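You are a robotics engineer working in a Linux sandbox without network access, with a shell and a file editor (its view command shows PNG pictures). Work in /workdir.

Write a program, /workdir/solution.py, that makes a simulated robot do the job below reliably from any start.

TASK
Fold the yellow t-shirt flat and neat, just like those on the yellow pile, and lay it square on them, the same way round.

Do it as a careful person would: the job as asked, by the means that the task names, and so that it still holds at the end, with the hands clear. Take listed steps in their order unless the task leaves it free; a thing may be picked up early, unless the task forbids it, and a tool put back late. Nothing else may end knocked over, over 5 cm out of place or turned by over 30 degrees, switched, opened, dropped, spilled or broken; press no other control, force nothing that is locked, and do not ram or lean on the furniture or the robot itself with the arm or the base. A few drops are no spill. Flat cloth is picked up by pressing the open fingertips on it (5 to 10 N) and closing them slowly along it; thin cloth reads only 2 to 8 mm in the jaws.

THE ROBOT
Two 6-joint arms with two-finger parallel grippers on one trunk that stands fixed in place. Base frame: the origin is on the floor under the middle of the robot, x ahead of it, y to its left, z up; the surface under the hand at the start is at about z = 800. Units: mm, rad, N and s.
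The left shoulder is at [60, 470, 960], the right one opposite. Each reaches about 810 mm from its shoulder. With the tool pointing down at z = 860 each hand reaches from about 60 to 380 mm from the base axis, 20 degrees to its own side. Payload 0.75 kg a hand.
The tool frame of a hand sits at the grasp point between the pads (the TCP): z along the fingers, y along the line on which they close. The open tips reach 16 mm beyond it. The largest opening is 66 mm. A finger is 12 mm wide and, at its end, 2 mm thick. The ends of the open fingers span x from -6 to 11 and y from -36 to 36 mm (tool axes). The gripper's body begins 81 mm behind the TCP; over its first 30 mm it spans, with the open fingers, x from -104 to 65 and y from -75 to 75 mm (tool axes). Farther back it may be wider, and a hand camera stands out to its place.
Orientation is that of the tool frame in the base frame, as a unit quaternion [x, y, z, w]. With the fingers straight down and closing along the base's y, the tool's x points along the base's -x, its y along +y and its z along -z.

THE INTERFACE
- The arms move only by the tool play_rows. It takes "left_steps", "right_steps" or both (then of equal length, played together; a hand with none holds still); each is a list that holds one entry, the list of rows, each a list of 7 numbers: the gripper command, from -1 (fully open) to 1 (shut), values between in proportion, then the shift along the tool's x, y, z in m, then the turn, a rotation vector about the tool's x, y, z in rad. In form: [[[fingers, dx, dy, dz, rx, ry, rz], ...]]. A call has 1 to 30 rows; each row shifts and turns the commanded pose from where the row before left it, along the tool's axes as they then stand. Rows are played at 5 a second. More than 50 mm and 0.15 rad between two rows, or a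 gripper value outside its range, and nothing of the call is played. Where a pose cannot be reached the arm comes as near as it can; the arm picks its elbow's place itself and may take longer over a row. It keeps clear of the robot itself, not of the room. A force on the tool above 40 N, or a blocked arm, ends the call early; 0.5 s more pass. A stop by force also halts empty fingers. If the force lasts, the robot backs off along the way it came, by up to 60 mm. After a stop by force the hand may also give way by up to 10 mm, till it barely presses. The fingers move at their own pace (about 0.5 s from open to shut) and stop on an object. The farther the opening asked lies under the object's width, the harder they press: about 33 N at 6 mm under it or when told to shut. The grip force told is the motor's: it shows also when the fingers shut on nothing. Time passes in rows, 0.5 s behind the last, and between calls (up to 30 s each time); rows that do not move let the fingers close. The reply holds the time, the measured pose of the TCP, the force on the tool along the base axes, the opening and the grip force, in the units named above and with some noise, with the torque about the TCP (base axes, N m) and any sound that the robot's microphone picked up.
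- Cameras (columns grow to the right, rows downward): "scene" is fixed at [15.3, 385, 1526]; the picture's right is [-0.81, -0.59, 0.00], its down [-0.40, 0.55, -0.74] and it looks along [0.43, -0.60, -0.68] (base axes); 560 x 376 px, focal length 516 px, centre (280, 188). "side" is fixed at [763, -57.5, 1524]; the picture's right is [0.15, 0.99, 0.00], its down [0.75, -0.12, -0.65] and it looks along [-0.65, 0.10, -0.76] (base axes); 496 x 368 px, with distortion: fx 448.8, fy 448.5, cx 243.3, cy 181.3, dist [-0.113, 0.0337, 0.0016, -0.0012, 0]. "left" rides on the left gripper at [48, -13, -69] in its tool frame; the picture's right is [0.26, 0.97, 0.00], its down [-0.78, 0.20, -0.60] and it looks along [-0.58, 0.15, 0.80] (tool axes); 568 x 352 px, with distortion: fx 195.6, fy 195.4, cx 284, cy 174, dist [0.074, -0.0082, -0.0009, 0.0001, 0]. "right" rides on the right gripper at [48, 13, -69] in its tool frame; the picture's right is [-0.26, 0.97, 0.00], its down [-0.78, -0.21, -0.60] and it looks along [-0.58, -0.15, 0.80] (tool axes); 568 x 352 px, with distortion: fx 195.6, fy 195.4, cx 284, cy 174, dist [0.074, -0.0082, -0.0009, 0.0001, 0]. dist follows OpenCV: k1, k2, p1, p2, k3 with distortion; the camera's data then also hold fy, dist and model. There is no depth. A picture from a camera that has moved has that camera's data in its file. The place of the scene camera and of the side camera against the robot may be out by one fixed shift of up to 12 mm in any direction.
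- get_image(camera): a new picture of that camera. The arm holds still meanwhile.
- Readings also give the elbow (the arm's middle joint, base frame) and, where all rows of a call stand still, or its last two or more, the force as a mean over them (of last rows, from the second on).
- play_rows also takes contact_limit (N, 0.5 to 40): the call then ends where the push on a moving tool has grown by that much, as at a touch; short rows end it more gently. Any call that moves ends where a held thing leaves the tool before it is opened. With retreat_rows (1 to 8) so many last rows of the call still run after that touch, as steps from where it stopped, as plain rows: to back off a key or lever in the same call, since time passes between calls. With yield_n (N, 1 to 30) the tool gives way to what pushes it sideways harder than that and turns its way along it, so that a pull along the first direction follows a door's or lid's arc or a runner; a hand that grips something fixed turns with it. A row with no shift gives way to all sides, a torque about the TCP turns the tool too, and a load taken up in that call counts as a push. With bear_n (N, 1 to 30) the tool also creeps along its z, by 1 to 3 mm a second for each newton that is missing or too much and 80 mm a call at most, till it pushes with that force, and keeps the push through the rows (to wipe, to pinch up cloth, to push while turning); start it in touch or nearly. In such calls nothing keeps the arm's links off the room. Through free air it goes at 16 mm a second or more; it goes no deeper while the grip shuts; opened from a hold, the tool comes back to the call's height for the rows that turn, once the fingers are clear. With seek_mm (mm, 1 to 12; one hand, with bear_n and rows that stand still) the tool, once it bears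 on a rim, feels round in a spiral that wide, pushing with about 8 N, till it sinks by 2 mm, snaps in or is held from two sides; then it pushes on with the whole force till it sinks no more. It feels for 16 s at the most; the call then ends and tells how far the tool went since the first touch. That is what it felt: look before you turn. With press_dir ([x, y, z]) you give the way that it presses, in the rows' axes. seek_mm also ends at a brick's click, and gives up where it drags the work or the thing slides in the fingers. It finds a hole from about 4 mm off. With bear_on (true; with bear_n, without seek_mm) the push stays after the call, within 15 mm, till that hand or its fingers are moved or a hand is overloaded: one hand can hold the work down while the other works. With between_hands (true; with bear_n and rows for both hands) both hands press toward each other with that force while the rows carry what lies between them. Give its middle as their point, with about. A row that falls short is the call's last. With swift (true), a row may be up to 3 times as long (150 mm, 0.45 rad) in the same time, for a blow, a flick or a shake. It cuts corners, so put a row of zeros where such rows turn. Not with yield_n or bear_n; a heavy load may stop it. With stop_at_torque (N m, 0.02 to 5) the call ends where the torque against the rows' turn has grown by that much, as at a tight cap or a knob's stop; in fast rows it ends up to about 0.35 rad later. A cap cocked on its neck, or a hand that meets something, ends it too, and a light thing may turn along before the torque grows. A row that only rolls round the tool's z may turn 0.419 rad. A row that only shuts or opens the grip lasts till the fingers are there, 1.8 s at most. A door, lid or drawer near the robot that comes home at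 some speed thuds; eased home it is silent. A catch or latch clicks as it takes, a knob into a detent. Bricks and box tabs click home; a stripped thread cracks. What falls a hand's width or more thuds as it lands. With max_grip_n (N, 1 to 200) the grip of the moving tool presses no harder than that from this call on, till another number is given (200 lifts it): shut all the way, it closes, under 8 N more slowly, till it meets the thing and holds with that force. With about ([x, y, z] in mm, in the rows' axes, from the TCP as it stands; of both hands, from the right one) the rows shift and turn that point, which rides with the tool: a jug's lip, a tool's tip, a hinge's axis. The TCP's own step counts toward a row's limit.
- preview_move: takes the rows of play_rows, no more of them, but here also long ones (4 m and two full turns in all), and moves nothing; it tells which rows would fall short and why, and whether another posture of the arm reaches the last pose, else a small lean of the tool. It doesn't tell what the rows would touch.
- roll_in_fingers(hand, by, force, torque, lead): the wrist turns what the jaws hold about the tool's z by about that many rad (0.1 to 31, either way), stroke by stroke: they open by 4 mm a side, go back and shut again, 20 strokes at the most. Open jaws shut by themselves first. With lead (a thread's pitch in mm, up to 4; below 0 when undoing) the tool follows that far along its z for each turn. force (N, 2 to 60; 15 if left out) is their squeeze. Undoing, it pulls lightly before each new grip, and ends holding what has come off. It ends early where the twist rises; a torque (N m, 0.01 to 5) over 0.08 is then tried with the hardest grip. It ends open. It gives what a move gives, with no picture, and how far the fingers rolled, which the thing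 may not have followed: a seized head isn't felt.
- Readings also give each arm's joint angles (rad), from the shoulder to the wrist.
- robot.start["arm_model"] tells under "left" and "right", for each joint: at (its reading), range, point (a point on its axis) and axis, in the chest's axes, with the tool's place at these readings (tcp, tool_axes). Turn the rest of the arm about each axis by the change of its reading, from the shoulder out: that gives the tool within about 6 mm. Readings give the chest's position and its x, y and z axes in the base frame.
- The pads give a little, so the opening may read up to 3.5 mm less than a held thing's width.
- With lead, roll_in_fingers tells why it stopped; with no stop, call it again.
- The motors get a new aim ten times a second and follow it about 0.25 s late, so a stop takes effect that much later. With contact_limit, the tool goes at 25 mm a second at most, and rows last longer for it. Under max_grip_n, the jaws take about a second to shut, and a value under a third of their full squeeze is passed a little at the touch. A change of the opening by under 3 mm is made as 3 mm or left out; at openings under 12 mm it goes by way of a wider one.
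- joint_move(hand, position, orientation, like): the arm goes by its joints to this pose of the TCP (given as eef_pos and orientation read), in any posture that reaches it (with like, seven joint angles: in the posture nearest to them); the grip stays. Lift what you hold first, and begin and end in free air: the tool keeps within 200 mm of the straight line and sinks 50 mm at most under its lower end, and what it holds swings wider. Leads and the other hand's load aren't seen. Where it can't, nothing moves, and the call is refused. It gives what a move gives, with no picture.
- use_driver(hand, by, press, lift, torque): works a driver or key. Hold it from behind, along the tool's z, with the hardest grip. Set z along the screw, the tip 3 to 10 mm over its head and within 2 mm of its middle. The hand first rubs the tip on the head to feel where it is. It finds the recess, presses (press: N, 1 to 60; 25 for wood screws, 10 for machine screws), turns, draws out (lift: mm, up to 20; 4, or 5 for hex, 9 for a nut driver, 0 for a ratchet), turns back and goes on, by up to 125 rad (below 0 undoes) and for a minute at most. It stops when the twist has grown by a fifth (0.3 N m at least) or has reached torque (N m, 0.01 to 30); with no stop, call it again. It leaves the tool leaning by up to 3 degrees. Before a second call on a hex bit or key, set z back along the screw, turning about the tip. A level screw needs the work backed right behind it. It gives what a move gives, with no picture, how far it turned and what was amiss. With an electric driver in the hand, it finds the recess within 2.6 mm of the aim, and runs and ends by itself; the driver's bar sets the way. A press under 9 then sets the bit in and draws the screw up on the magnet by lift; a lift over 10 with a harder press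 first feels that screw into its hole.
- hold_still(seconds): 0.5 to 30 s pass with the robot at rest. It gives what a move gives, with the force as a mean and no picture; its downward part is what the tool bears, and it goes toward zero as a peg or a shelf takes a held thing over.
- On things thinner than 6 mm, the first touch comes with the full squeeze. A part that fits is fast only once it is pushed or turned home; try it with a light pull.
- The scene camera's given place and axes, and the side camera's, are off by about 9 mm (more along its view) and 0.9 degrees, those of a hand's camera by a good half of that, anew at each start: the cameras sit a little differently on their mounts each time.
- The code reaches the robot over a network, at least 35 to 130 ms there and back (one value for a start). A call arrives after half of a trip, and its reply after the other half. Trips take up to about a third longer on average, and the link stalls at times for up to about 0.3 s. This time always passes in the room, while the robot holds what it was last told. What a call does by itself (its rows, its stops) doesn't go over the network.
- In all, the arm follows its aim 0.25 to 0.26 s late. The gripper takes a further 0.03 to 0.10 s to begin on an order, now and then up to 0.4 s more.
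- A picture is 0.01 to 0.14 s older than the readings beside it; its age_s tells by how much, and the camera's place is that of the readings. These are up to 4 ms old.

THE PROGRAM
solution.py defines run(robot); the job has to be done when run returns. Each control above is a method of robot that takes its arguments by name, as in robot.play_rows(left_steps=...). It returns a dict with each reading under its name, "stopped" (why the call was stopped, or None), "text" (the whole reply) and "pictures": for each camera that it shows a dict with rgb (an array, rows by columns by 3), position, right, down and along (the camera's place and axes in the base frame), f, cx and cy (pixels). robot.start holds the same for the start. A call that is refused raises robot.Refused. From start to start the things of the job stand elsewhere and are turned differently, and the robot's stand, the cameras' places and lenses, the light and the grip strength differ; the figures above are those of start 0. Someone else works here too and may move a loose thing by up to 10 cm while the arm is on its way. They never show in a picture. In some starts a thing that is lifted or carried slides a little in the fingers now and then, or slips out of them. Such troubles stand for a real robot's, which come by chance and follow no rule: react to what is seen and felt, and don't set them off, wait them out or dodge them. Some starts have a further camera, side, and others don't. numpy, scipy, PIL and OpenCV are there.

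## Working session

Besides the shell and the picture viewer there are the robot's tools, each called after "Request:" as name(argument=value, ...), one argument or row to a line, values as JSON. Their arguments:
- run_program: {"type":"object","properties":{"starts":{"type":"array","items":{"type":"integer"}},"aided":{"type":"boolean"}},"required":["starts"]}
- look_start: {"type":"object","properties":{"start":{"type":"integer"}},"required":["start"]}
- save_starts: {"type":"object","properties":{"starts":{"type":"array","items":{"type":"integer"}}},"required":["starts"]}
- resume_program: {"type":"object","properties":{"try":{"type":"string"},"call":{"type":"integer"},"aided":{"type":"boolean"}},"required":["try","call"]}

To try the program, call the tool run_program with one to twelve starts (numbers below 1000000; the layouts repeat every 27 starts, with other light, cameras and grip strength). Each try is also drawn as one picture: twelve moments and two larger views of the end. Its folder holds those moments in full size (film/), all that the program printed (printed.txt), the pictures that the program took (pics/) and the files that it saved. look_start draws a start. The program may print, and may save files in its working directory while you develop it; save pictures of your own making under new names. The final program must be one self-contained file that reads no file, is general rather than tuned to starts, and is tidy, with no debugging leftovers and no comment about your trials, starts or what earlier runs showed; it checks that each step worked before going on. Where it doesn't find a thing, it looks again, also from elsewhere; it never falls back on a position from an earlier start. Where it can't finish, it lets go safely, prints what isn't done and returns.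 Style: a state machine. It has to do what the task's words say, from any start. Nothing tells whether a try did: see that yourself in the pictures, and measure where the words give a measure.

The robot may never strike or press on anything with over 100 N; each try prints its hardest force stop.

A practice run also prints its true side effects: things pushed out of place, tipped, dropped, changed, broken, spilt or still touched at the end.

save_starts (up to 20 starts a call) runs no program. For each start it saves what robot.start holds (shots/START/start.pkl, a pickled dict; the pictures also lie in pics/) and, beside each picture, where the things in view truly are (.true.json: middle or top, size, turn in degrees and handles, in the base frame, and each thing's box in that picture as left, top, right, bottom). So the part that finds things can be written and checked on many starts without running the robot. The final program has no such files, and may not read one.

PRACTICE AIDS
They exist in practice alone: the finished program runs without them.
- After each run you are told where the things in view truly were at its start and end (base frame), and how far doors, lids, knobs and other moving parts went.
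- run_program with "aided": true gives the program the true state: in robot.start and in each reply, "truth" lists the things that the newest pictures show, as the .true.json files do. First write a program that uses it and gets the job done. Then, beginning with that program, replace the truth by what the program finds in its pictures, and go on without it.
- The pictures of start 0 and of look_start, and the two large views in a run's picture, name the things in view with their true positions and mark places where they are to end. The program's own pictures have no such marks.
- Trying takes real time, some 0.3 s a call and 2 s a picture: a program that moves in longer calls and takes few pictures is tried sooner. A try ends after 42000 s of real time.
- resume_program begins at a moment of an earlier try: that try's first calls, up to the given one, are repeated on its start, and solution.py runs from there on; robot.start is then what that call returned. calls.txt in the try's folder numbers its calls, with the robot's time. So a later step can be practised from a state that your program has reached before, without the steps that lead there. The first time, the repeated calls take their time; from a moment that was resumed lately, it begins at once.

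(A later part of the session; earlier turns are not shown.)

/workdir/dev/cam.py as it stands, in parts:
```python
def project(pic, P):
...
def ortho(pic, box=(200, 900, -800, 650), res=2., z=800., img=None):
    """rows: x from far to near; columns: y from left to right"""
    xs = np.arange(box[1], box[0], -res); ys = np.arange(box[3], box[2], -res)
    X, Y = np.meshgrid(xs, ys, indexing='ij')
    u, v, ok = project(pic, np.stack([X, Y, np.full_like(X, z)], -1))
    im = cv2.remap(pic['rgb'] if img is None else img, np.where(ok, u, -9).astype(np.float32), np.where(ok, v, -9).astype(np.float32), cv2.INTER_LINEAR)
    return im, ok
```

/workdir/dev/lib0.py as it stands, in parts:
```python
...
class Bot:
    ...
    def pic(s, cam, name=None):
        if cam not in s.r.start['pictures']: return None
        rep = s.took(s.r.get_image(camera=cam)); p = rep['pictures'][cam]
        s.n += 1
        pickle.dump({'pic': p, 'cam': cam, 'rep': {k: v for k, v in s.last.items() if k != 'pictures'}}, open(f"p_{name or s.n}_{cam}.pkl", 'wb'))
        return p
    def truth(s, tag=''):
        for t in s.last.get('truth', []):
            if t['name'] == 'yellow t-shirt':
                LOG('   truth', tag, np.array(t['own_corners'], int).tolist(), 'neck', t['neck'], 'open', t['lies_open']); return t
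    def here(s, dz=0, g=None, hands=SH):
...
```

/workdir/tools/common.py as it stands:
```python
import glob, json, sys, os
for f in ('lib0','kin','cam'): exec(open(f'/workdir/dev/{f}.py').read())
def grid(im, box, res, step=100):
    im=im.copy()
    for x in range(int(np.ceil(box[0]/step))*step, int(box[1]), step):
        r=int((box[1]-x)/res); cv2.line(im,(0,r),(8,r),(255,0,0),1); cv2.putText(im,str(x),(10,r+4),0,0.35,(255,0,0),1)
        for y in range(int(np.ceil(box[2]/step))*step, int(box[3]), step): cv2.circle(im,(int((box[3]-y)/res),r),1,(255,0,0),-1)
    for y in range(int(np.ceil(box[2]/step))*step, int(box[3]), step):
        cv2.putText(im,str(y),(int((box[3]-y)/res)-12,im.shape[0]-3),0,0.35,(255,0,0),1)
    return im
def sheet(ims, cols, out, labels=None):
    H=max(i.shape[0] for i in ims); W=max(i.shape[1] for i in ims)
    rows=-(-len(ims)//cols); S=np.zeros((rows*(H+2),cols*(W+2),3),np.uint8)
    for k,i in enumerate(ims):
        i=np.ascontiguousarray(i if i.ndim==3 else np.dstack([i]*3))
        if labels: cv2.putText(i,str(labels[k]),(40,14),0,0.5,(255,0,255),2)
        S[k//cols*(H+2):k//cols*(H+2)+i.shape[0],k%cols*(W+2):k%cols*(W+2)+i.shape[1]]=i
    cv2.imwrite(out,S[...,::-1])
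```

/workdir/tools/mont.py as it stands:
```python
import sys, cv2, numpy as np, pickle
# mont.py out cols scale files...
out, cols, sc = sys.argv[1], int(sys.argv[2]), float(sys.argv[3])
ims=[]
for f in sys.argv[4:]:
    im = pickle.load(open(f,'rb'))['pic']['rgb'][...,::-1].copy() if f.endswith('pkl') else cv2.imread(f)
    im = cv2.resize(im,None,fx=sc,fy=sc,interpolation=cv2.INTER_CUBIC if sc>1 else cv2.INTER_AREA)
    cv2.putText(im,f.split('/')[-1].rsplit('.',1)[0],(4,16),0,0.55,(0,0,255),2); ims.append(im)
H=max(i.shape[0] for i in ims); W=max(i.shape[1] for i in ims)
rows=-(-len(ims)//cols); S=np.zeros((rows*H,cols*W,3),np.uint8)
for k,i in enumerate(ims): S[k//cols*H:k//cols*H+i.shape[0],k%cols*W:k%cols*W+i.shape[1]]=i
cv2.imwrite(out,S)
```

```bash
cd /workdir; for s in 1 2 4 6 7 8 9 11 13 14; do echo == $s $(head -2 runs/007_start$s/log.txt | tail -1); grep -E "truth s|STOPPED|LIMIT|^pinched|^two|^hem" -A0 runs/007_start$s/log.txt | grep -v "^--" | uniq | sed -e 's/wall=.*//' -e 's/; the comm.*//' | cut -c1-130 | tr '\n' '|' ; echo; done; cat > /tmp/t.py <<'E'
exec(open('/workdir/tools/common.py').read())
run,name=sys.argv[1],sys.argv[2]
ims=[]; box=(200,800,-400,400); res=2.; lab=[]
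for d in sorted(glob.glob(f'runs/{run}_start*'),key=lambda s:int(s.split('start')[1])):
    out=None
    for c in ('left','right'):
        D=pickle.load(open(f'{d}/p_{name}_{c}.pkl','rb'))
        im,ok=ortho(D['pic'],box,res); ok&=im.max(-1)>60
        if out is None: out=im*0
        else: ok[:,:ok.shape[1]//2]&=out.max(-1)[:,:ok.shape[1]//2]==0
        out[ok]=im[ok]
    out=grid(out,box,res)
    for t in D['rep'].get('truth',[]):
        if t['name']=='yellow t-shirt':
            for p,n in zip(t['own_corners']+[t['neck']],['Hb','Ha','A','B','N']):
                q=(int((box[3]-p[1])/res),int((box[1]-p[0])/res)); cv2.circle(out,q,2,(0,0,255),-1); cv2.putText(out,n,q,0,0.4,(0,0,255),1)
    ims.append(out); lab.append(d.split('start')[1])
sheet(ims,4,'view/a.png',lab)
E
cp /tmp/t.py tools/orth.py; python3 tools/orth.py 007 s1
```

```text
== 1 var 0
pinched t=24.6 |   truth s1 [[518, -263, 805], [395, -42, 805], [435, 140, 831], [443, -171, 801]] neck [347.0, 66.0, 802.0] open 0.3|pinched t=40.3 |STOPPED None|two t=42.3 |STOPPED stopped in row 3 (left hand): the arm was blocked|!!! LIMIT right -0.1 [ 508.4 -171.2 1297.5]|   truth s2 [[516, -254, 802], [450, 17, 802], [456, 122, 812], [489, -93, 801]] neck [501.0, 165.0, 802.0] open 0.29|pinched t=58.9 |hem t=61.3 |   truth s3 [[289, -159, 802], [377, 70, 802], [500, 113, 807], [607, -47, 806]] neck [533.0, 108.0, 810.0] open 0.53|
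== 2 var 0
pinched t=22.9 |   truth s1 [[530, -211, 802], [402, -149, 843], [423, 138, 816], [414, -172, 802]] neck [415.0, 81.0, 802.0] open 0.3|STOPPED stopped in row 10 (left hand): the held thing left the tool|pinched t=38.4 |STOPPED None|two t=40.4 |STOPPED stopped in row 3 (right hand): the arm was blocked|   truth s2 [[516, -211, 804], [669, -133, 802], [633, 230, 808], [476, -152, 814]] neck [533.0, 54.0, 802.0] open 0.39|!!! LIMIT left -1.0 [ 655.7 -120.9  804. ]|STOPPED None|pinched t=48.9 |hem t=51.8 |   truth s3 [[516, -211, 804], [669, -133, 802], [633, 230, 808], [476, -152, 814]] neck [533.0, 54.0, 802.0] open 0.39|
== 4 var 0
pinched t=24.6 |   truth s1 [[494, -180, 802], [414, -140, 828], [416, 159, 823], [384, -243, 819]] neck [447.0, -51.0, 840.0] open 0.31|pinched t=43.5 |two t=45.5 |   truth s2 [[550, -143, 802], [577, 166, 802], [333, 223, 830], [330, -230, 818]] neck [261.0, -5.0, 799.0] open 0.68|pinched t=61.6 |hem t=64.0 |   truth s3 [[305, -147, 815], [316, 119, 806], [440, 147, 801], [523, -167, 812]] neck [609.0, -14.0, 803.0] open 0.62|
== 6 var 2
pinched t=23.2 |   truth s1 [[493, -222, 801], [407, -171, 808], [417, 134, 817], [446, -170, 801]] neck [472.0, 54.0, 802.0] open 0.28|STOPPED stopped in row 10 (left hand): the held thing left the tool|pinched t=37.7 |STOPPED None|two t=40.2 |STOPPED stopped in row 4 (left hand): the arm was blocked|   truth s2 [[492, -164, 814], [466, 8, 809], [537, 146, 867], [557, 19, 801]] neck [556.0, 211.0, 801.0] open 0.3|pinched t=54.5 |hem t=56.9 |   truth s3 [[290, -174, 819], [277, -9, 806], [536, 87, 805], [654, -85, 811]] neck [544.0, 49.0, 801.0] open 0.5|
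== 7 var 2
pinched t=24.5 |   truth s1 [[513, -236, 801], [402, -138, 809], [412, 137, 809], [449, -175, 801]] neck [420.0, 14.0, 802.0] open 0.27|STOPPED stopped in row 8 (right hand): the held thing left the tool|pinched t=39.8 |STOPPED stopped in row 4 (right hand): the held thing left the tool|two t=41.1 |   truth s2 [[513, -236, 801], [404, -134, 809], [415, 126, 812], [451, -168, 801]] neck [420.0, 12.0, 802.0] open 0.28|pinched t=55.0 |STOPPED stopped in row 6 (left hand): the held thing left the tool|hem t=57.4 |   truth s3 [[310, -156, 824], [463, -175, 801], [546, -231, 804], [411, -247, 821]] neck [606.0, -119.0, 823.0] open 0.3|
== 8 var 2
pinched t=23.7 |STOPPED stopped in row 4 (right hand): the arm was blocked|   truth s1 [[507, -248, 802], [414, -165, 820], [419, 137, 805], [458, -156, 801]] neck [393.0, -56.0, 815.0] open 0.3|pinched t=43.5 |STOPPED stopped in row 6 (right hand): the held thing left the tool|two t=45.6 |   truth s2 [[502, 139, 828], [526, 204, 825], [326, 215, 813], [464, 142, 801]] neck [491.0, 189.0, 832.0] open 0.23|!!! LIMIT right -0.06 [498.4 156.6 804. ]|STOPPED None|pinched t=54.4 |STOPPED None|hem t=57.1 |STOPPED None|   truth s3 [[283, -103, 803], [271, -17, 806], [383, 180, 801], [514, 35, 806]] neck [396.0, 151.0, 824.0] open 0.33|
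== 9 var 1
pinched t=24.4 |   truth s1 [[519, -140, 802], [415, -170, 845], [427, 149, 817], [432, -281, 808]] neck [503.0, -58.0, 804.0] open 0.29|pinched t=44.0 |two t=46.0 |   truth s2 [[240, -79, 762], [357, -9, 801], [331, 266, 819], [508, -21, 801]] neck [310.0, 133.0, 813.0] open 0.3|pinched t=56.4 |hem t=59.0 |   truth s3 [[358, 124, 802], [325, 129, 811], [590, 182, 838], [498, 79, 805]] neck [536.0, 114.0, 814.0] open 0.29|
== 11 var 1
pinched t=22.5 |   truth s1 [[494, -183, 802], [404, -158, 839], [437, 146, 817], [424, -284, 810]] neck [506.0, -47.0, 803.0] open 0.32|pinched t=42.0 |STOPPED stopped in row 7 (left hand): the held thing left the tool|two t=44.0 |   truth s2 [[334, -244, 849], [306, -261, 815], [619, -227, 822], [294, -353, 824]] neck [395.0, -205.0, 851.0] open 0.23|!!! LIMIT left -0.13 [ 322.6 -254.   804. ]|STOPPED stopped in row 7 (left hand): the force on the tool passed its limit at 44 N (the readings are from after the stop) (hand |pinched t=51.8 |hem t=54.4 |   truth s3 [[334, -244, 849], [306, -261, 815], [619, -227, 822], [294, -353, 824]] neck [397.0, -203.0, 850.0] open 0.23|
== 13 var 2
pinched t=23.0 |   truth s1 [[523, -251, 804], [434, -151, 819], [431, 130, 813], [476, -154, 801]] neck [403.0, -63.0, 815.0] open 0.31|STOPPED stopped in row 9 (right hand): the held thing left the tool|pinched t=37.2 |STOPPED None|two t=39.1 |STOPPED stopped in row 4 (right hand): the arm was blocked|   truth s2 [[493, -171, 807], [410, -164, 802], [587, -81, 801], [526, -175, 801]] neck [504.0, 45.0, 802.0] open 0.22|STOPPED stopped in row 11 (left hand): the force on the tool passed its limit at 40 N (the readings are from after the stop)|pinched t=47.2 |hem t=49.9 |   truth s3 [[282, -137, 813], [308, -148, 801], [442, -126, 831], [355, -166,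 815]] neck [446.0, -88.0, 802.0] open 0.19|
== 14 var 1
pinched t=23.7 |   truth s1 [[507, -191, 802], [456, -160, 834], [440, 161, 819], [441, -290, 808]] neck [522.0, -45.0, 802.0] open 0.34|pinched t=43.2 |STOPPED stopped in row 7 (left hand): the held thing left the tool|two t=45.3 |   truth s2 [[318, -232, 839], [429, -244, 837], [556, -272, 810], [371, -343, 805]] neck [402.0, -280.0, 841.0] open 0.24|!!! LIMIT left -1.0 [ 446.6 -240.3  804. ]|STOPPED None|pinched t=53.6 |hem t=56.8 |   truth s3 [[318, -232, 839], [429, -244, 837], [556, -272, 810], [371, -343, 805]] neck [402.0, -280.0, 841.0] open 0.24|
```

View /workdir/view/a.png

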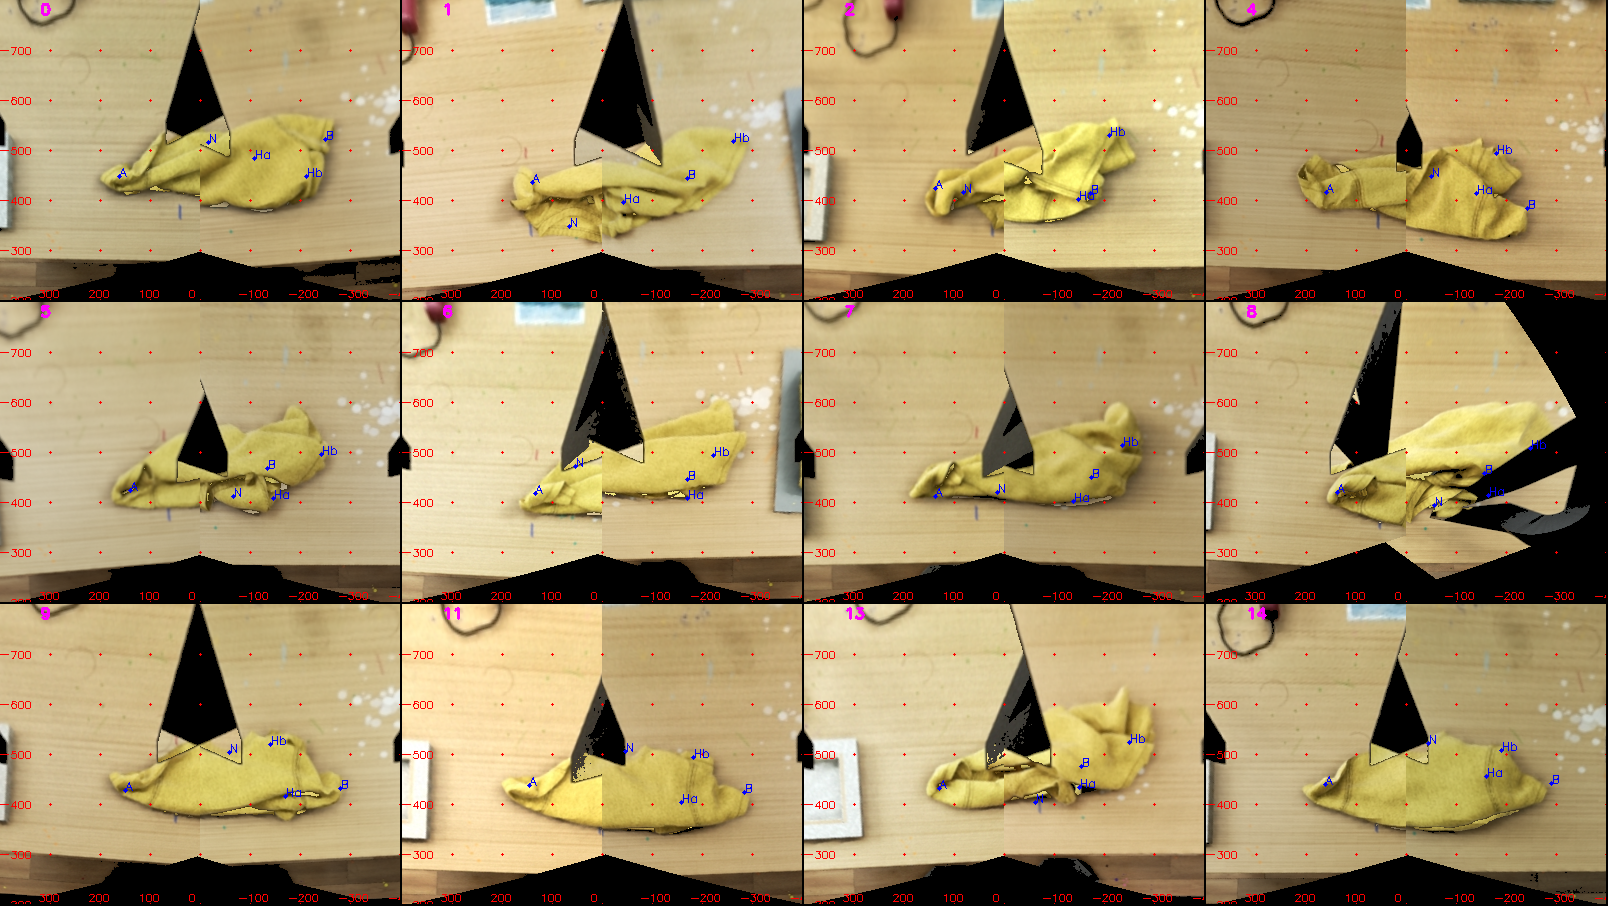

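```bash
cd /workdir; awk '{printf "%s:%s%s ", $1,$2,substr($4,1,1)}' runs/007_start4/calls.txt; echo; awk '{printf "%s:%s%s ", $1,$2,substr($4,1,1)}' runs/007_start8/calls.txt; echo; grep -B4 -A3 "blocked" runs/007_start8/log.txt | cut -c1-200 | head -12; grep -h NOTE runs/007*/log.txt | sed 's/[0-9]\+/N/g' | sort | uniq -c | sort -rn | cut -c1-330 | head -20; cd runs/007_start4; python3 ../../tools/mont.py ../../view/a.png 4 0.8 p_cal[0-6]_right.pkl p_pile_right.pkl p_s2_right.pkl p_s3_right.pkl p_s3b_right.pkl p_s3c_right.pkl
```

```text
1:1.0p 2:1.1g 3:1.3g 4:2.5p 5:2.6g 6:2.8g 7:4.4p 8:4.5g 9:4.6g 10:6.3p 11:6.5g 12:6.6g 13:8.3p 14:8.4g 15:8.6g 16:10.0p 17:10.1g 18:10.2g 19:11.9p 20:12.0g 21:12.1g 22:13.5p 23:13.6g 24:13.7g 25:13.8g 26:15.5p 27:15.6g 28:24.6p 29:26.9p 30:30.5p 31:32.3p 32:33.8p 33:33.9g 34:34.0g 35:35.0p 36:35.1g 37:35.2g 38:43.5p 39:45.5p 40:48.5p 41:50.3p 42:51.5p 43:51.6g 44:51.7g 45:61.6p 46:64.0p 47:64.1g 48:68.2p 49:70.0p 50:71.2p 51:71.3g 52:71.5g 53:71.6g 54:71.7g 55:73.4p 56:73.5g 57:73.6g 58:75.3p 59:75.4g 60:75.5g 
1:1.0p 2:1.1g 3:1.2g 4:2.5p 5:2.6g 6:2.7g 7:4.3p 8:4.5g 9:4.6g 10:6.2p 11:6.3g 12:6.4g 13:8.1p 14:8.2g 15:8.3g 16:9.7p 17:9.8g 18:9.9g 19:11.4p 20:11.5g 21:11.6g 22:13.0p 23:13.1g 24:13.2g 25:13.3g 26:14.8p 27:14.9g 28:23.7p 29:26.0p 30:29.6p 31:32.0p 32:33.4p 33:33.5g 34:33.6g 35:34.9p 36:35.0g 37:35.1g 38:43.5p 39:45.6p 40:48.4p 41:50.2p 42:51.4p 43:51.5g 44:51.7g 45:54.4p 46:57.1p 47:57.2g 48:60.2p 49:62.0p 50:63.1p 51:63.2g 52:63.3g 53:63.5g 54:63.6g 55:65.3p 56:65.4g 57:65.5g 58:67.1p 59:67.2g 60:67.4g 
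   r p=[ 454.2 -249.6 1324.7] err=[  4.2   0.4 -15.3] rerr=[-0.6  2.  -0.1] F=[1.1, 0.7, -1.2] open=4.1
laid t=29.6 wall=1176 stop=None
   l p=[ 331.4  329.4 1097.9] err=[ 1.4 -0.6 -2.1] rerr=[-0.2  0.7  0.5] F=[1.3, -0.2, 0.3] open=66.0
   r p=[420.2 135.9 852.9] err=[ 0.2 -4.1  2.9] rerr=[-0.6 -0.2 -0. ] F=[-3.7, -5.8, -0.1] open=4.1
   NOTE ['stops so far: 1', 'stopped in row 4 (right hand): the arm was blocked; the commanded pose is now the measured one']
!!! OFF rows=4 dt=1.4 t=33.4 wall=1248 stop=stopped in row 4 (right hand): the arm was blocked; the commanded pose is now the measured one
   l p=[ 332.3  263.4 1119.1] err=[  2.3  93.4 -30.9] rerr=[-0.1  0.5  0.6] F=[2.6, -1.5, 2.6] open=66.0
   r p=[375.1 -16.2 871.4] err=[  45.1  153.8 -278.6] rerr=[  3.6   4.2 -22.7] F=[3.5, 4.8, -1.2] open=65.6
STOPPED stopped in row 4 (right hand): the arm was blocked; the commanded pose is now the measured one
   truth s1 [[507, -248, 802], [414, -165, 820], [419, 137, 805], [458, -156, 801]] neck [393.0, -56.0, 815.0] open 0.3
   truth s1 [[507, -248, 802], [414, -165, 820], [419, 137, 805], [458, -156, 801]] neck [393.0, -56.0, 815.0] open 0.3
   NOTE ['stops so far: 1']
     41    NOTE ['stops so far: N']
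     18    NOTE ['stops so far: N, the hardest at N N']
      6    NOTE ['stopped in row N (left hand): the held thing left the tool; the commanded pose is now the measured one']
      4    NOTE ['stopped in row N (right hand): the held thing left the tool; the commanded pose is now the measured one']
      3    NOTE ['stops so far: N', 'stopped in row N (right hand): the arm was blocked; the commanded pose is now the measured one']
      2    NOTE ['stops so far: N, the hardest at N N', 'stopped in row N (left hand): the force on the tool passed its limit at N N (the readings are from after the stop); the commanded pose is now the measured one']
      2    NOTE ['stops so far: N', 'stopped in row N (left hand): the arm was blocked; the commanded pose is now the measured one']
      1    NOTE ['stops so far: N, the hardest at N N', 'stopped in row N (left hand): the force on the tool passed its limit at N N (the readings are from after the stop) (hand on the other arm); the commanded pose is now the measured one']
      1    NOTE ['stops so far: N', 'stopped in row N (right hand): the held thing left the tool; the commanded pose is now the measured one']
```

View /workdir/view/a.png

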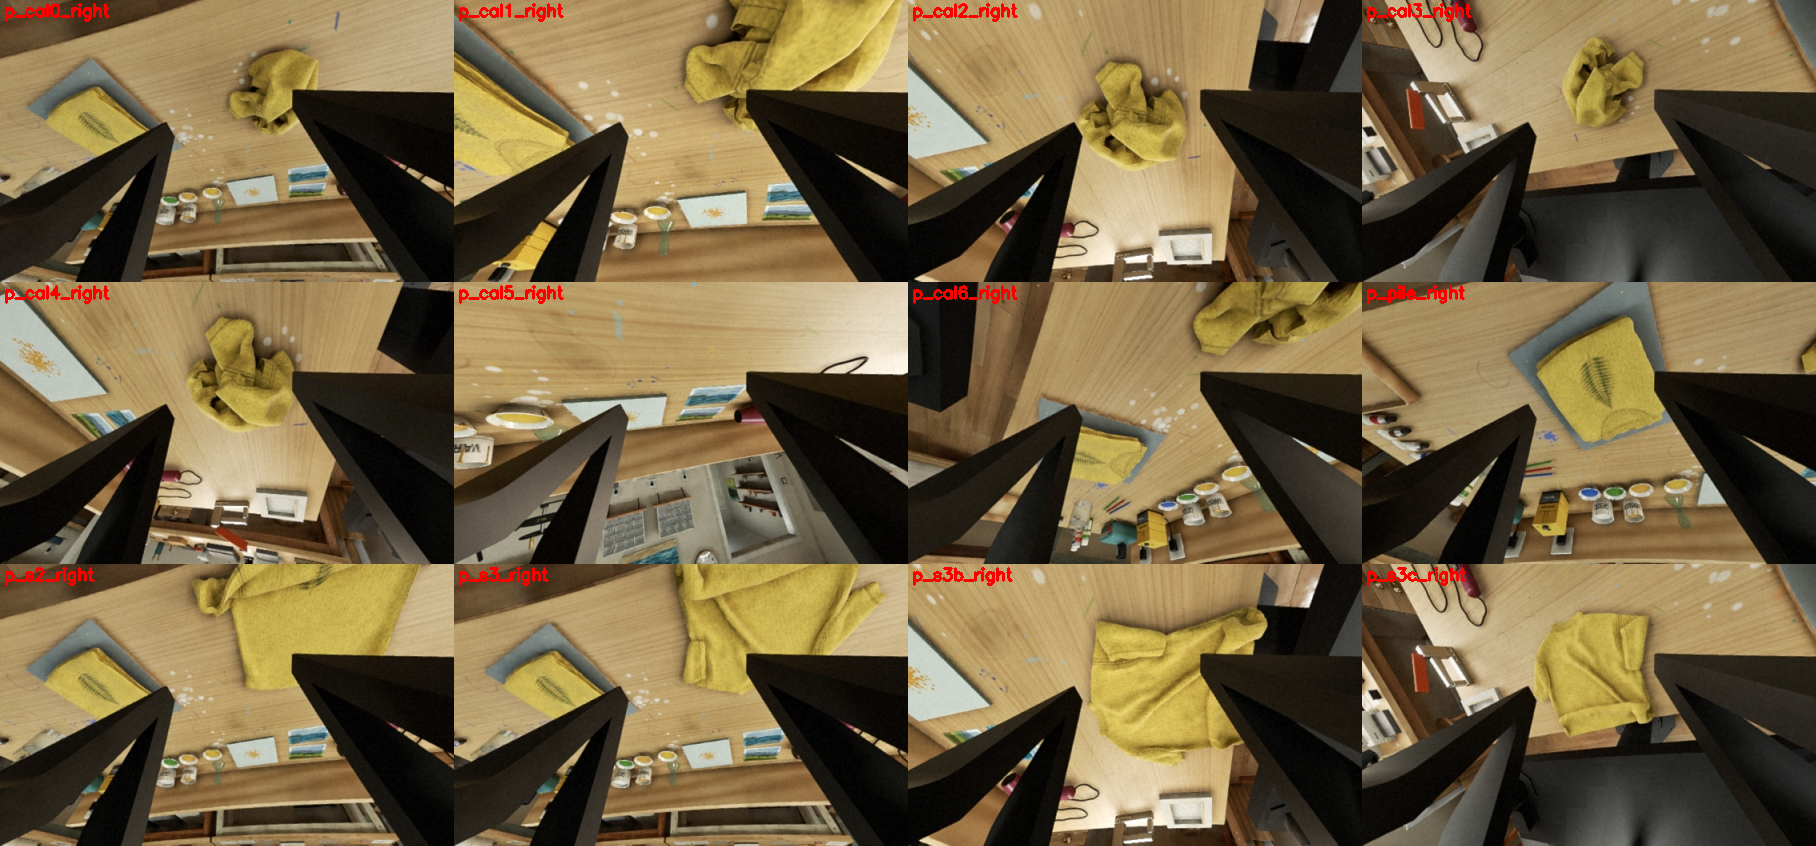

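```bash
cd /workdir
cat > /tmp/t.py <<'E'
exec(open('/workdir/tools/common.py').read())
d='runs/007_start4'
ims=[]; box=(250,950,-500,450); res=1.5
def prep(pic):
    im,ok=ortho(pic,box,res)
    g=im.astype(np.float32)
    ok&=im.max(-1)>70
    L=np.log(g[...,2]+5)+np.log(g[...,1]+5)
    m=ok.astype(np.float32)
    hp=(cv2.GaussianBlur(L*m,(0,0),1)/(cv2.GaussianBlur(m,(0,0),1)+1e-6)-cv2.GaussianBlur(L*m,(0,0),10)/(cv2.GaussianBlur(m,(0,0),10)+1e-6))*m
    return np.clip(128+hp*600,0,255).astype(np.uint8)
for n in ['cal0_right','cal3_right','cal3_left','cal2_right','pile_scene','pile_side']:
    ims.append(prep(pickle.load(open(f'{d}/p_{n}.pkl','rb'))['pic']))
sheet(ims,3,'view/a.png')
E
python3 /tmp/t.py
```

```text
(no output)
```

View /workdir/view/a.png

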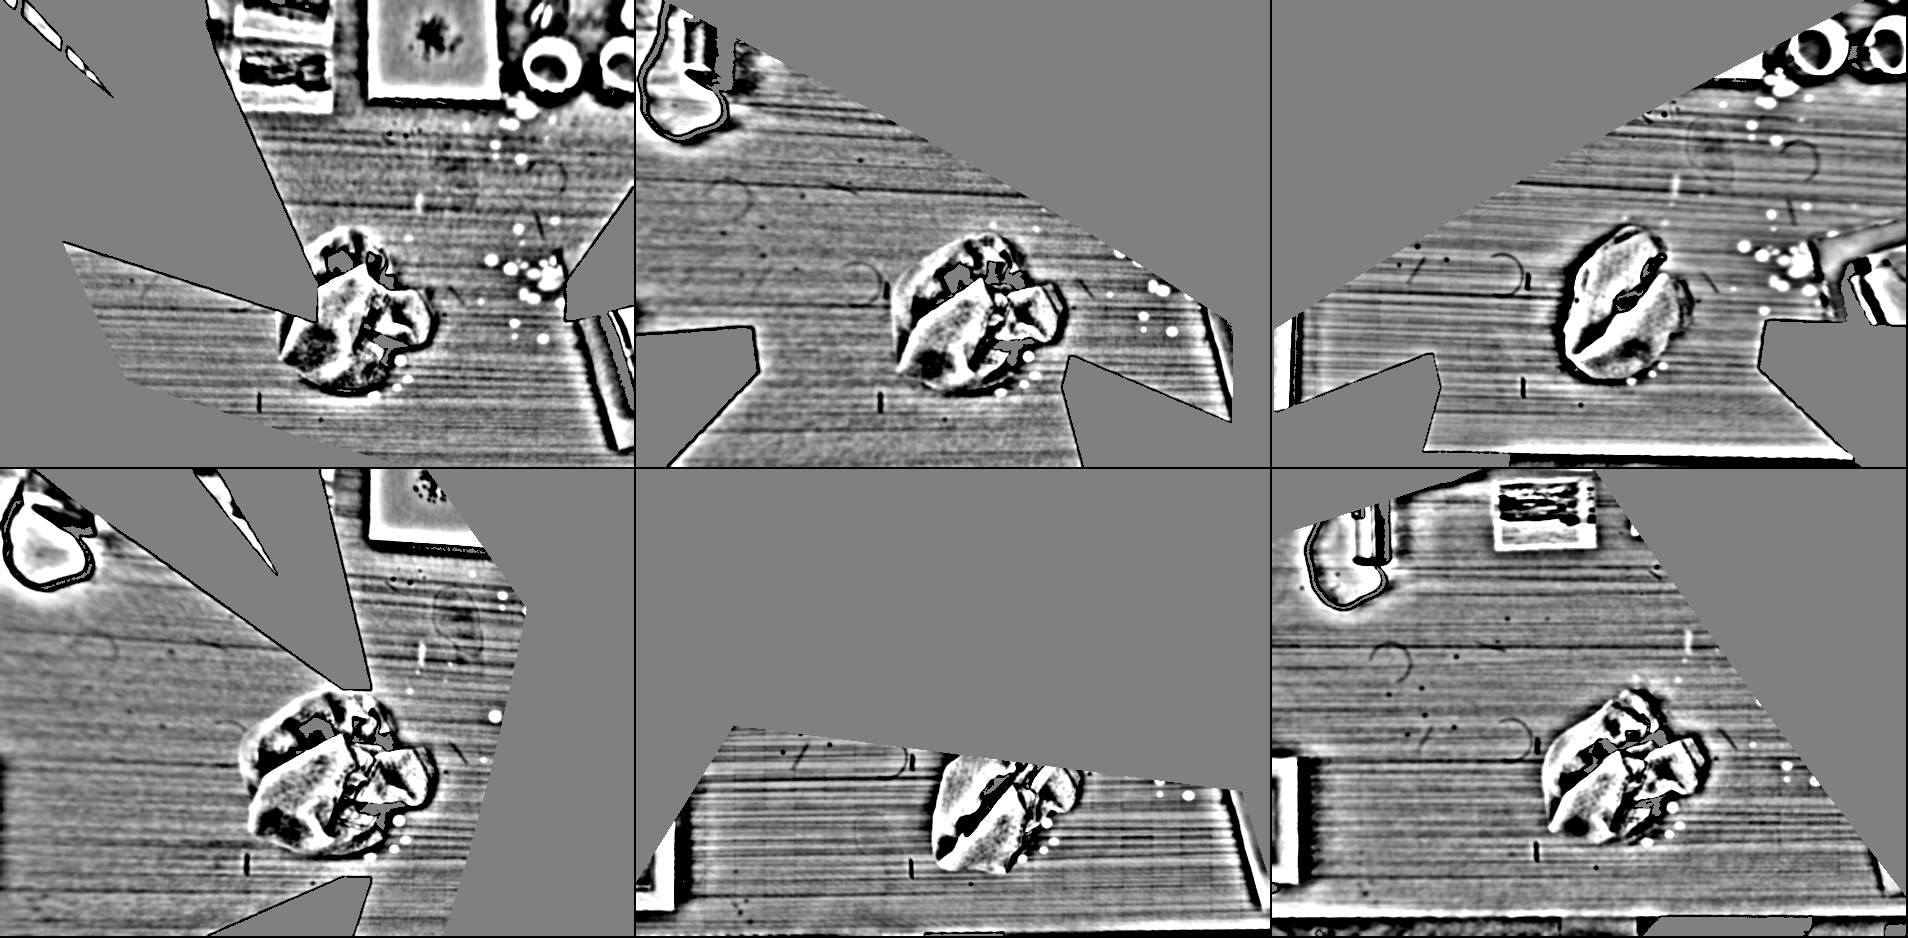

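```bash
cd /workdir; cat > tools/reg.py <<'E'
exec(open('/workdir/tools/common.py').read())
from scipy.optimize import least_squares
def moved(pic, x):
    R=Rot.from_rotvec(np.radians(x[:3])).as_matrix()
    return {**pic,'position':pic['position']+x[3:6],**{k:R@pic[k] for k in ('right','down','along')}}
def grain(pic, box, res):
    rgb=pic['rgb'].astype(np.float32); sm=cv2.GaussianBlur(rgb,(0,0),1.5)+2
    bad=((sm[...,2]/sm[...,1]<0.53)|(sm.max(-1)<75)).astype(np.uint8)
    bad=cv2.dilate(cv2.morphologyEx(bad,cv2.MORPH_OPEN,np.ones((7,7))),np.ones((13,13)))
    L=np.log(rgb[...,2]+5)+np.log(rgb[...,1]+5)
    im,ok=ortho(pic,box,res,img=np.dstack([L,1-bad.astype(np.float32),L]))
    m=(ok&(im[...,1]>.99)).astype(np.float32); L=im[...,0]
    G=lambda s: cv2.GaussianBlur(L*m,(0,0),s/res)/(cv2.GaussianBlur(m,(0,0),s/res)+1e-6)
    return (np.tanh((G(2.2)-G(12))/0.08)*m).astype(np.float32), m
def shift(a, b, rad):
    t=cv2.matchTemplate(cv2.copyMakeBorder(b,rad,rad,rad,rad,0),a,cv2.TM_CCORR)
    i,j=np.unravel_index(t.argmax(),t.shape); return np.array([i-rad,j-rad]), t.max()
def register(pic, ref, rm, box, res, rad=30, x0=None, sig=(4,10)):
    x=np.zeros(6) if x0 is None else x0.copy()
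    if x0 is None:
        best=-1; h=pic['position'][2]-800
        for yaw in np.arange(-6,6.1,1.):
            a,m=grain(moved(pic,np.array([0,0,yaw,0,0,0.])),box,res); s,v=shift(a*(rm>0),ref,rad)
            if v>best: best=v; bs=s; by=yaw; bm=m*(rm>0)
        ii,jj=np.nonzero(bm); k=np.random.RandomState(0).choice(len(ii),100)
        P=np.c_[box[1]-ii[k]*res,box[3]-jj[k]*res,np.full(100,800.)]; u,v,_=project(moved(pic,np.array([0,0,by,0,0,0.])),P)
        Q=P-[bs[0]*res,bs[1]*res,0]
        x=least_squares(lambda x: np.r_[np.concatenate(project(moved(pic,x),Q)[:2])-np.r_[u,v],x[3:]*3],x).x
    for it,r in enumerate((10,6,3,3)):
        p=moved(pic,x); a,m=grain(p,box,res); S=20; rows=[]
        for i in range(S+r,a.shape[0]-S-r,S):
            for j in range(S+r,a.shape[1]-S-r,S):
                if (m[i-S:i+S,j-S:j+S]*(rm[i-S:i+S,j-S:j+S]>0)).mean()<0.7: continue
                t=cv2.matchTemplate(ref[i-S-r:i+S+r,j-S-r:j+S+r],a[i-S:i+S,j-S:j+S],cv2.TM_CCOEFF_NORMED)
                ii,jj=np.unravel_index(t.argmax(),t.shape)
                if t.max()<0.4 or min(ii,jj)==0 or max(ii,jj)==2*r: continue
                c=np.array([2*t[ii,jj]-t[ii-1,jj]-t[ii+1,jj],2*t[ii,jj]-t[ii,jj-1]-t[ii,jj+1]])+1e-5
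                d=np.array([ii-r+(t[ii+1,jj]-t[ii-1,jj])/2/c[0],jj-r+(t[ii,jj+1]-t[ii,jj-1])/2/c[1]])
                rows.append([box[1]-i*res,box[3]-j*res,*(-d*res),*np.sqrt(np.minimum(c,0.08)/(1.05-t.max()))])
        if len(rows)<8: return x,0,9
        rows=np.array(rows); P=np.c_[rows[:,:2],np.full(len(rows),800.)]; ray=P-p['position']; ray=ray@Rot.from_rotvec(np.radians(x[:3])).as_matrix()
        def f(x):
            d=ray@Rot.from_rotvec(np.radians(x[:3])).as_matrix().T; o=pic['position']+x[3:]
            q=o[:2]+d[:,:2]*((800-o[2])/d[:,2:])
            return np.r_[((q-rows[:,:2]-rows[:,2:4])*rows[:,4:]*2).ravel(),x[:3]/sig[0],x[3:]/sig[1]]
        s=least_squares(f,x,loss='cauchy'); x=s.x
    e=np.abs(s.fun[:-6]).reshape(-1,2).max(1)
    return x,int((e<1).sum()),float(np.median(e))
E
cat > /tmp/t.py <<'E'
exec(open('/workdir/tools/reg.py').read())
box=(280,860,-900,620); res=2.
pics=[]
for i in range(30):
    d=pickle.load(open(f'shots/{i}/start.pkl','rb'))
    for c in ('scene','side'): pics.append((i,d['pictures'][c]))
known={}
for i in range(30):
    for f in glob.glob(f'shots/{i}/pics/*.true.json'):
        for t in json.load(open(f))['things']:
            if 'canvas' in t['name']: known[i%27]=np.array(t['centre'][:2])-[420,500]
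print(known)
def off(p,o): return {**p,'position':p['position']-[*o,0]}
def build(ps):
    S=0;M=0
    for p in ps:
        a,m=grain(p,box,res); S=S+a; M=M+m
    return (S/(M+0.5)).astype(np.float32),M
ps=[off(p,known[i%27]) for i,p in pics if i%27 in known]
ref,rm=build([off(pics[9][1],(0,0))]) if False else build([off(pics[2*12][1],known[12])])
for it in range(4):
    X=[register(p,ref,rm,box,res,20,sig=(1,10)) for p in ps]
    good=[k for k,x in enumerate(X) if x[1]>25]
    qs=[moved(ps[k],X[k][0]) for k in good]
    # gauge: mean displacement of the table points seen is zero
    A=[];B=[]
    for k,q in zip(good,qs):
        a,m=grain(q,box,res); ii,jj=np.nonzero(m); s=np.random.choice(len(ii),60); P=np.c_[box[1]-ii[s]*res,box[3]-jj[s]*res,np.full(60,800.)]
        d=(P-q['position'])@Rot.from_rotvec(np.radians(X[k][0][:3])).as_matrix(); o=ps[k]['position']
        A.append(P[:,:2]); B.append(o[:2]+d[:,:2]*((800-o[2])/d[:,2:]))
    H,_=cv2.findHomography(np.vstack(A),np.vstack(B)); ref,rm=build(qs)
    T=np.array([[0,-res,box[1]],[-res,0,box[3]],[0,0,1.]]); W=np.linalg.inv(T)@H@T
    ref=cv2.warpPerspective(ref,W,ref.shape[::-1]); rm=cv2.warpPerspective(rm.astype(np.float32),W,ref.shape[::-1])
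    print(it,len(good),len(ps),np.std([X[k][0] for k in good],0).round(2),np.mean([X[k][0] for k in good],0).round(2))
for i in range(27):
    if i in known: continue
    best=None
    for j,p in pics:
        if j==i:
            s,v=shift(grain(p,box,res)[0],ref,80)
            if best is None or v>best[1]: best=(s*res,v)
    known[i]=np.round(best[0]/50)*50
print({k:tuple(v.astype(int).tolist()) for k,v in sorted(known.items())})
pickle.dump((ref,rm,box,res,known),open('dev/ref.pkl','wb'))
cv2.imwrite('view/a.png',np.clip(128+ref*200,0,255).astype(np.uint8))
E
time python3 /tmp/t.py
```

```text
{0: array([0., 0.]), 3: array([ 100., -100.]), 7: array([0., 0.]), 8: array([0., 0.]), 10: array([ 50., -50.]), 11: array([  0., -50.]), 12: array([ 50., 100.]), 14: array([0., 0.]), 19: array([ 50., -50.]), 23: array([   0., -100.]), 2: array([0., 0.])}
0 25 26 [ 0.5  0.5  0.5 10.5  8.3  8. ] [-0.1 -0.1 -0.3 14.8  0.7 -7.6]
1 26 26 [ 0.7  0.8  0.5 17.9 11.4 17.4] [-0.1  0.  -0.   1.8  1.1  8.2]
2 26 26 [ 0.8  0.9  0.5 20.4 11.1 18.9] [ 0.1  0.1  0.   3.  -0.7  8.2]
3 26 26 [ 0.6  0.7  0.5 18.3 10.7 15.3] [ 0.1  0.1  0.1  3.2 -1.1  7.1]
{0: (0, 0), 1: (0, 100), 2: (0, 0), 3: (100, -100), 4: (0, 0), 5: (0, -50), 6: (0, 100), 7: (0, 0), 8: (0, 0), 9: (0, 0), 10: (50, -50), 11: (0, -50), 12: (50, 100), 13: (0, -100), 14: (0, 0), 15: (0, 0), 16: (0, -50), 17: (0, -50), 18: (50, -50), 19: (50, -50), 20: (0, 50), 21: (0, 50), 22: (0, -50), 23: (0, -100), 24: (0, 0), 25: (0, 0), 26: (0, 50)}
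real	3m34.907s
user	2m41.818s
sys	0m30.636s
```

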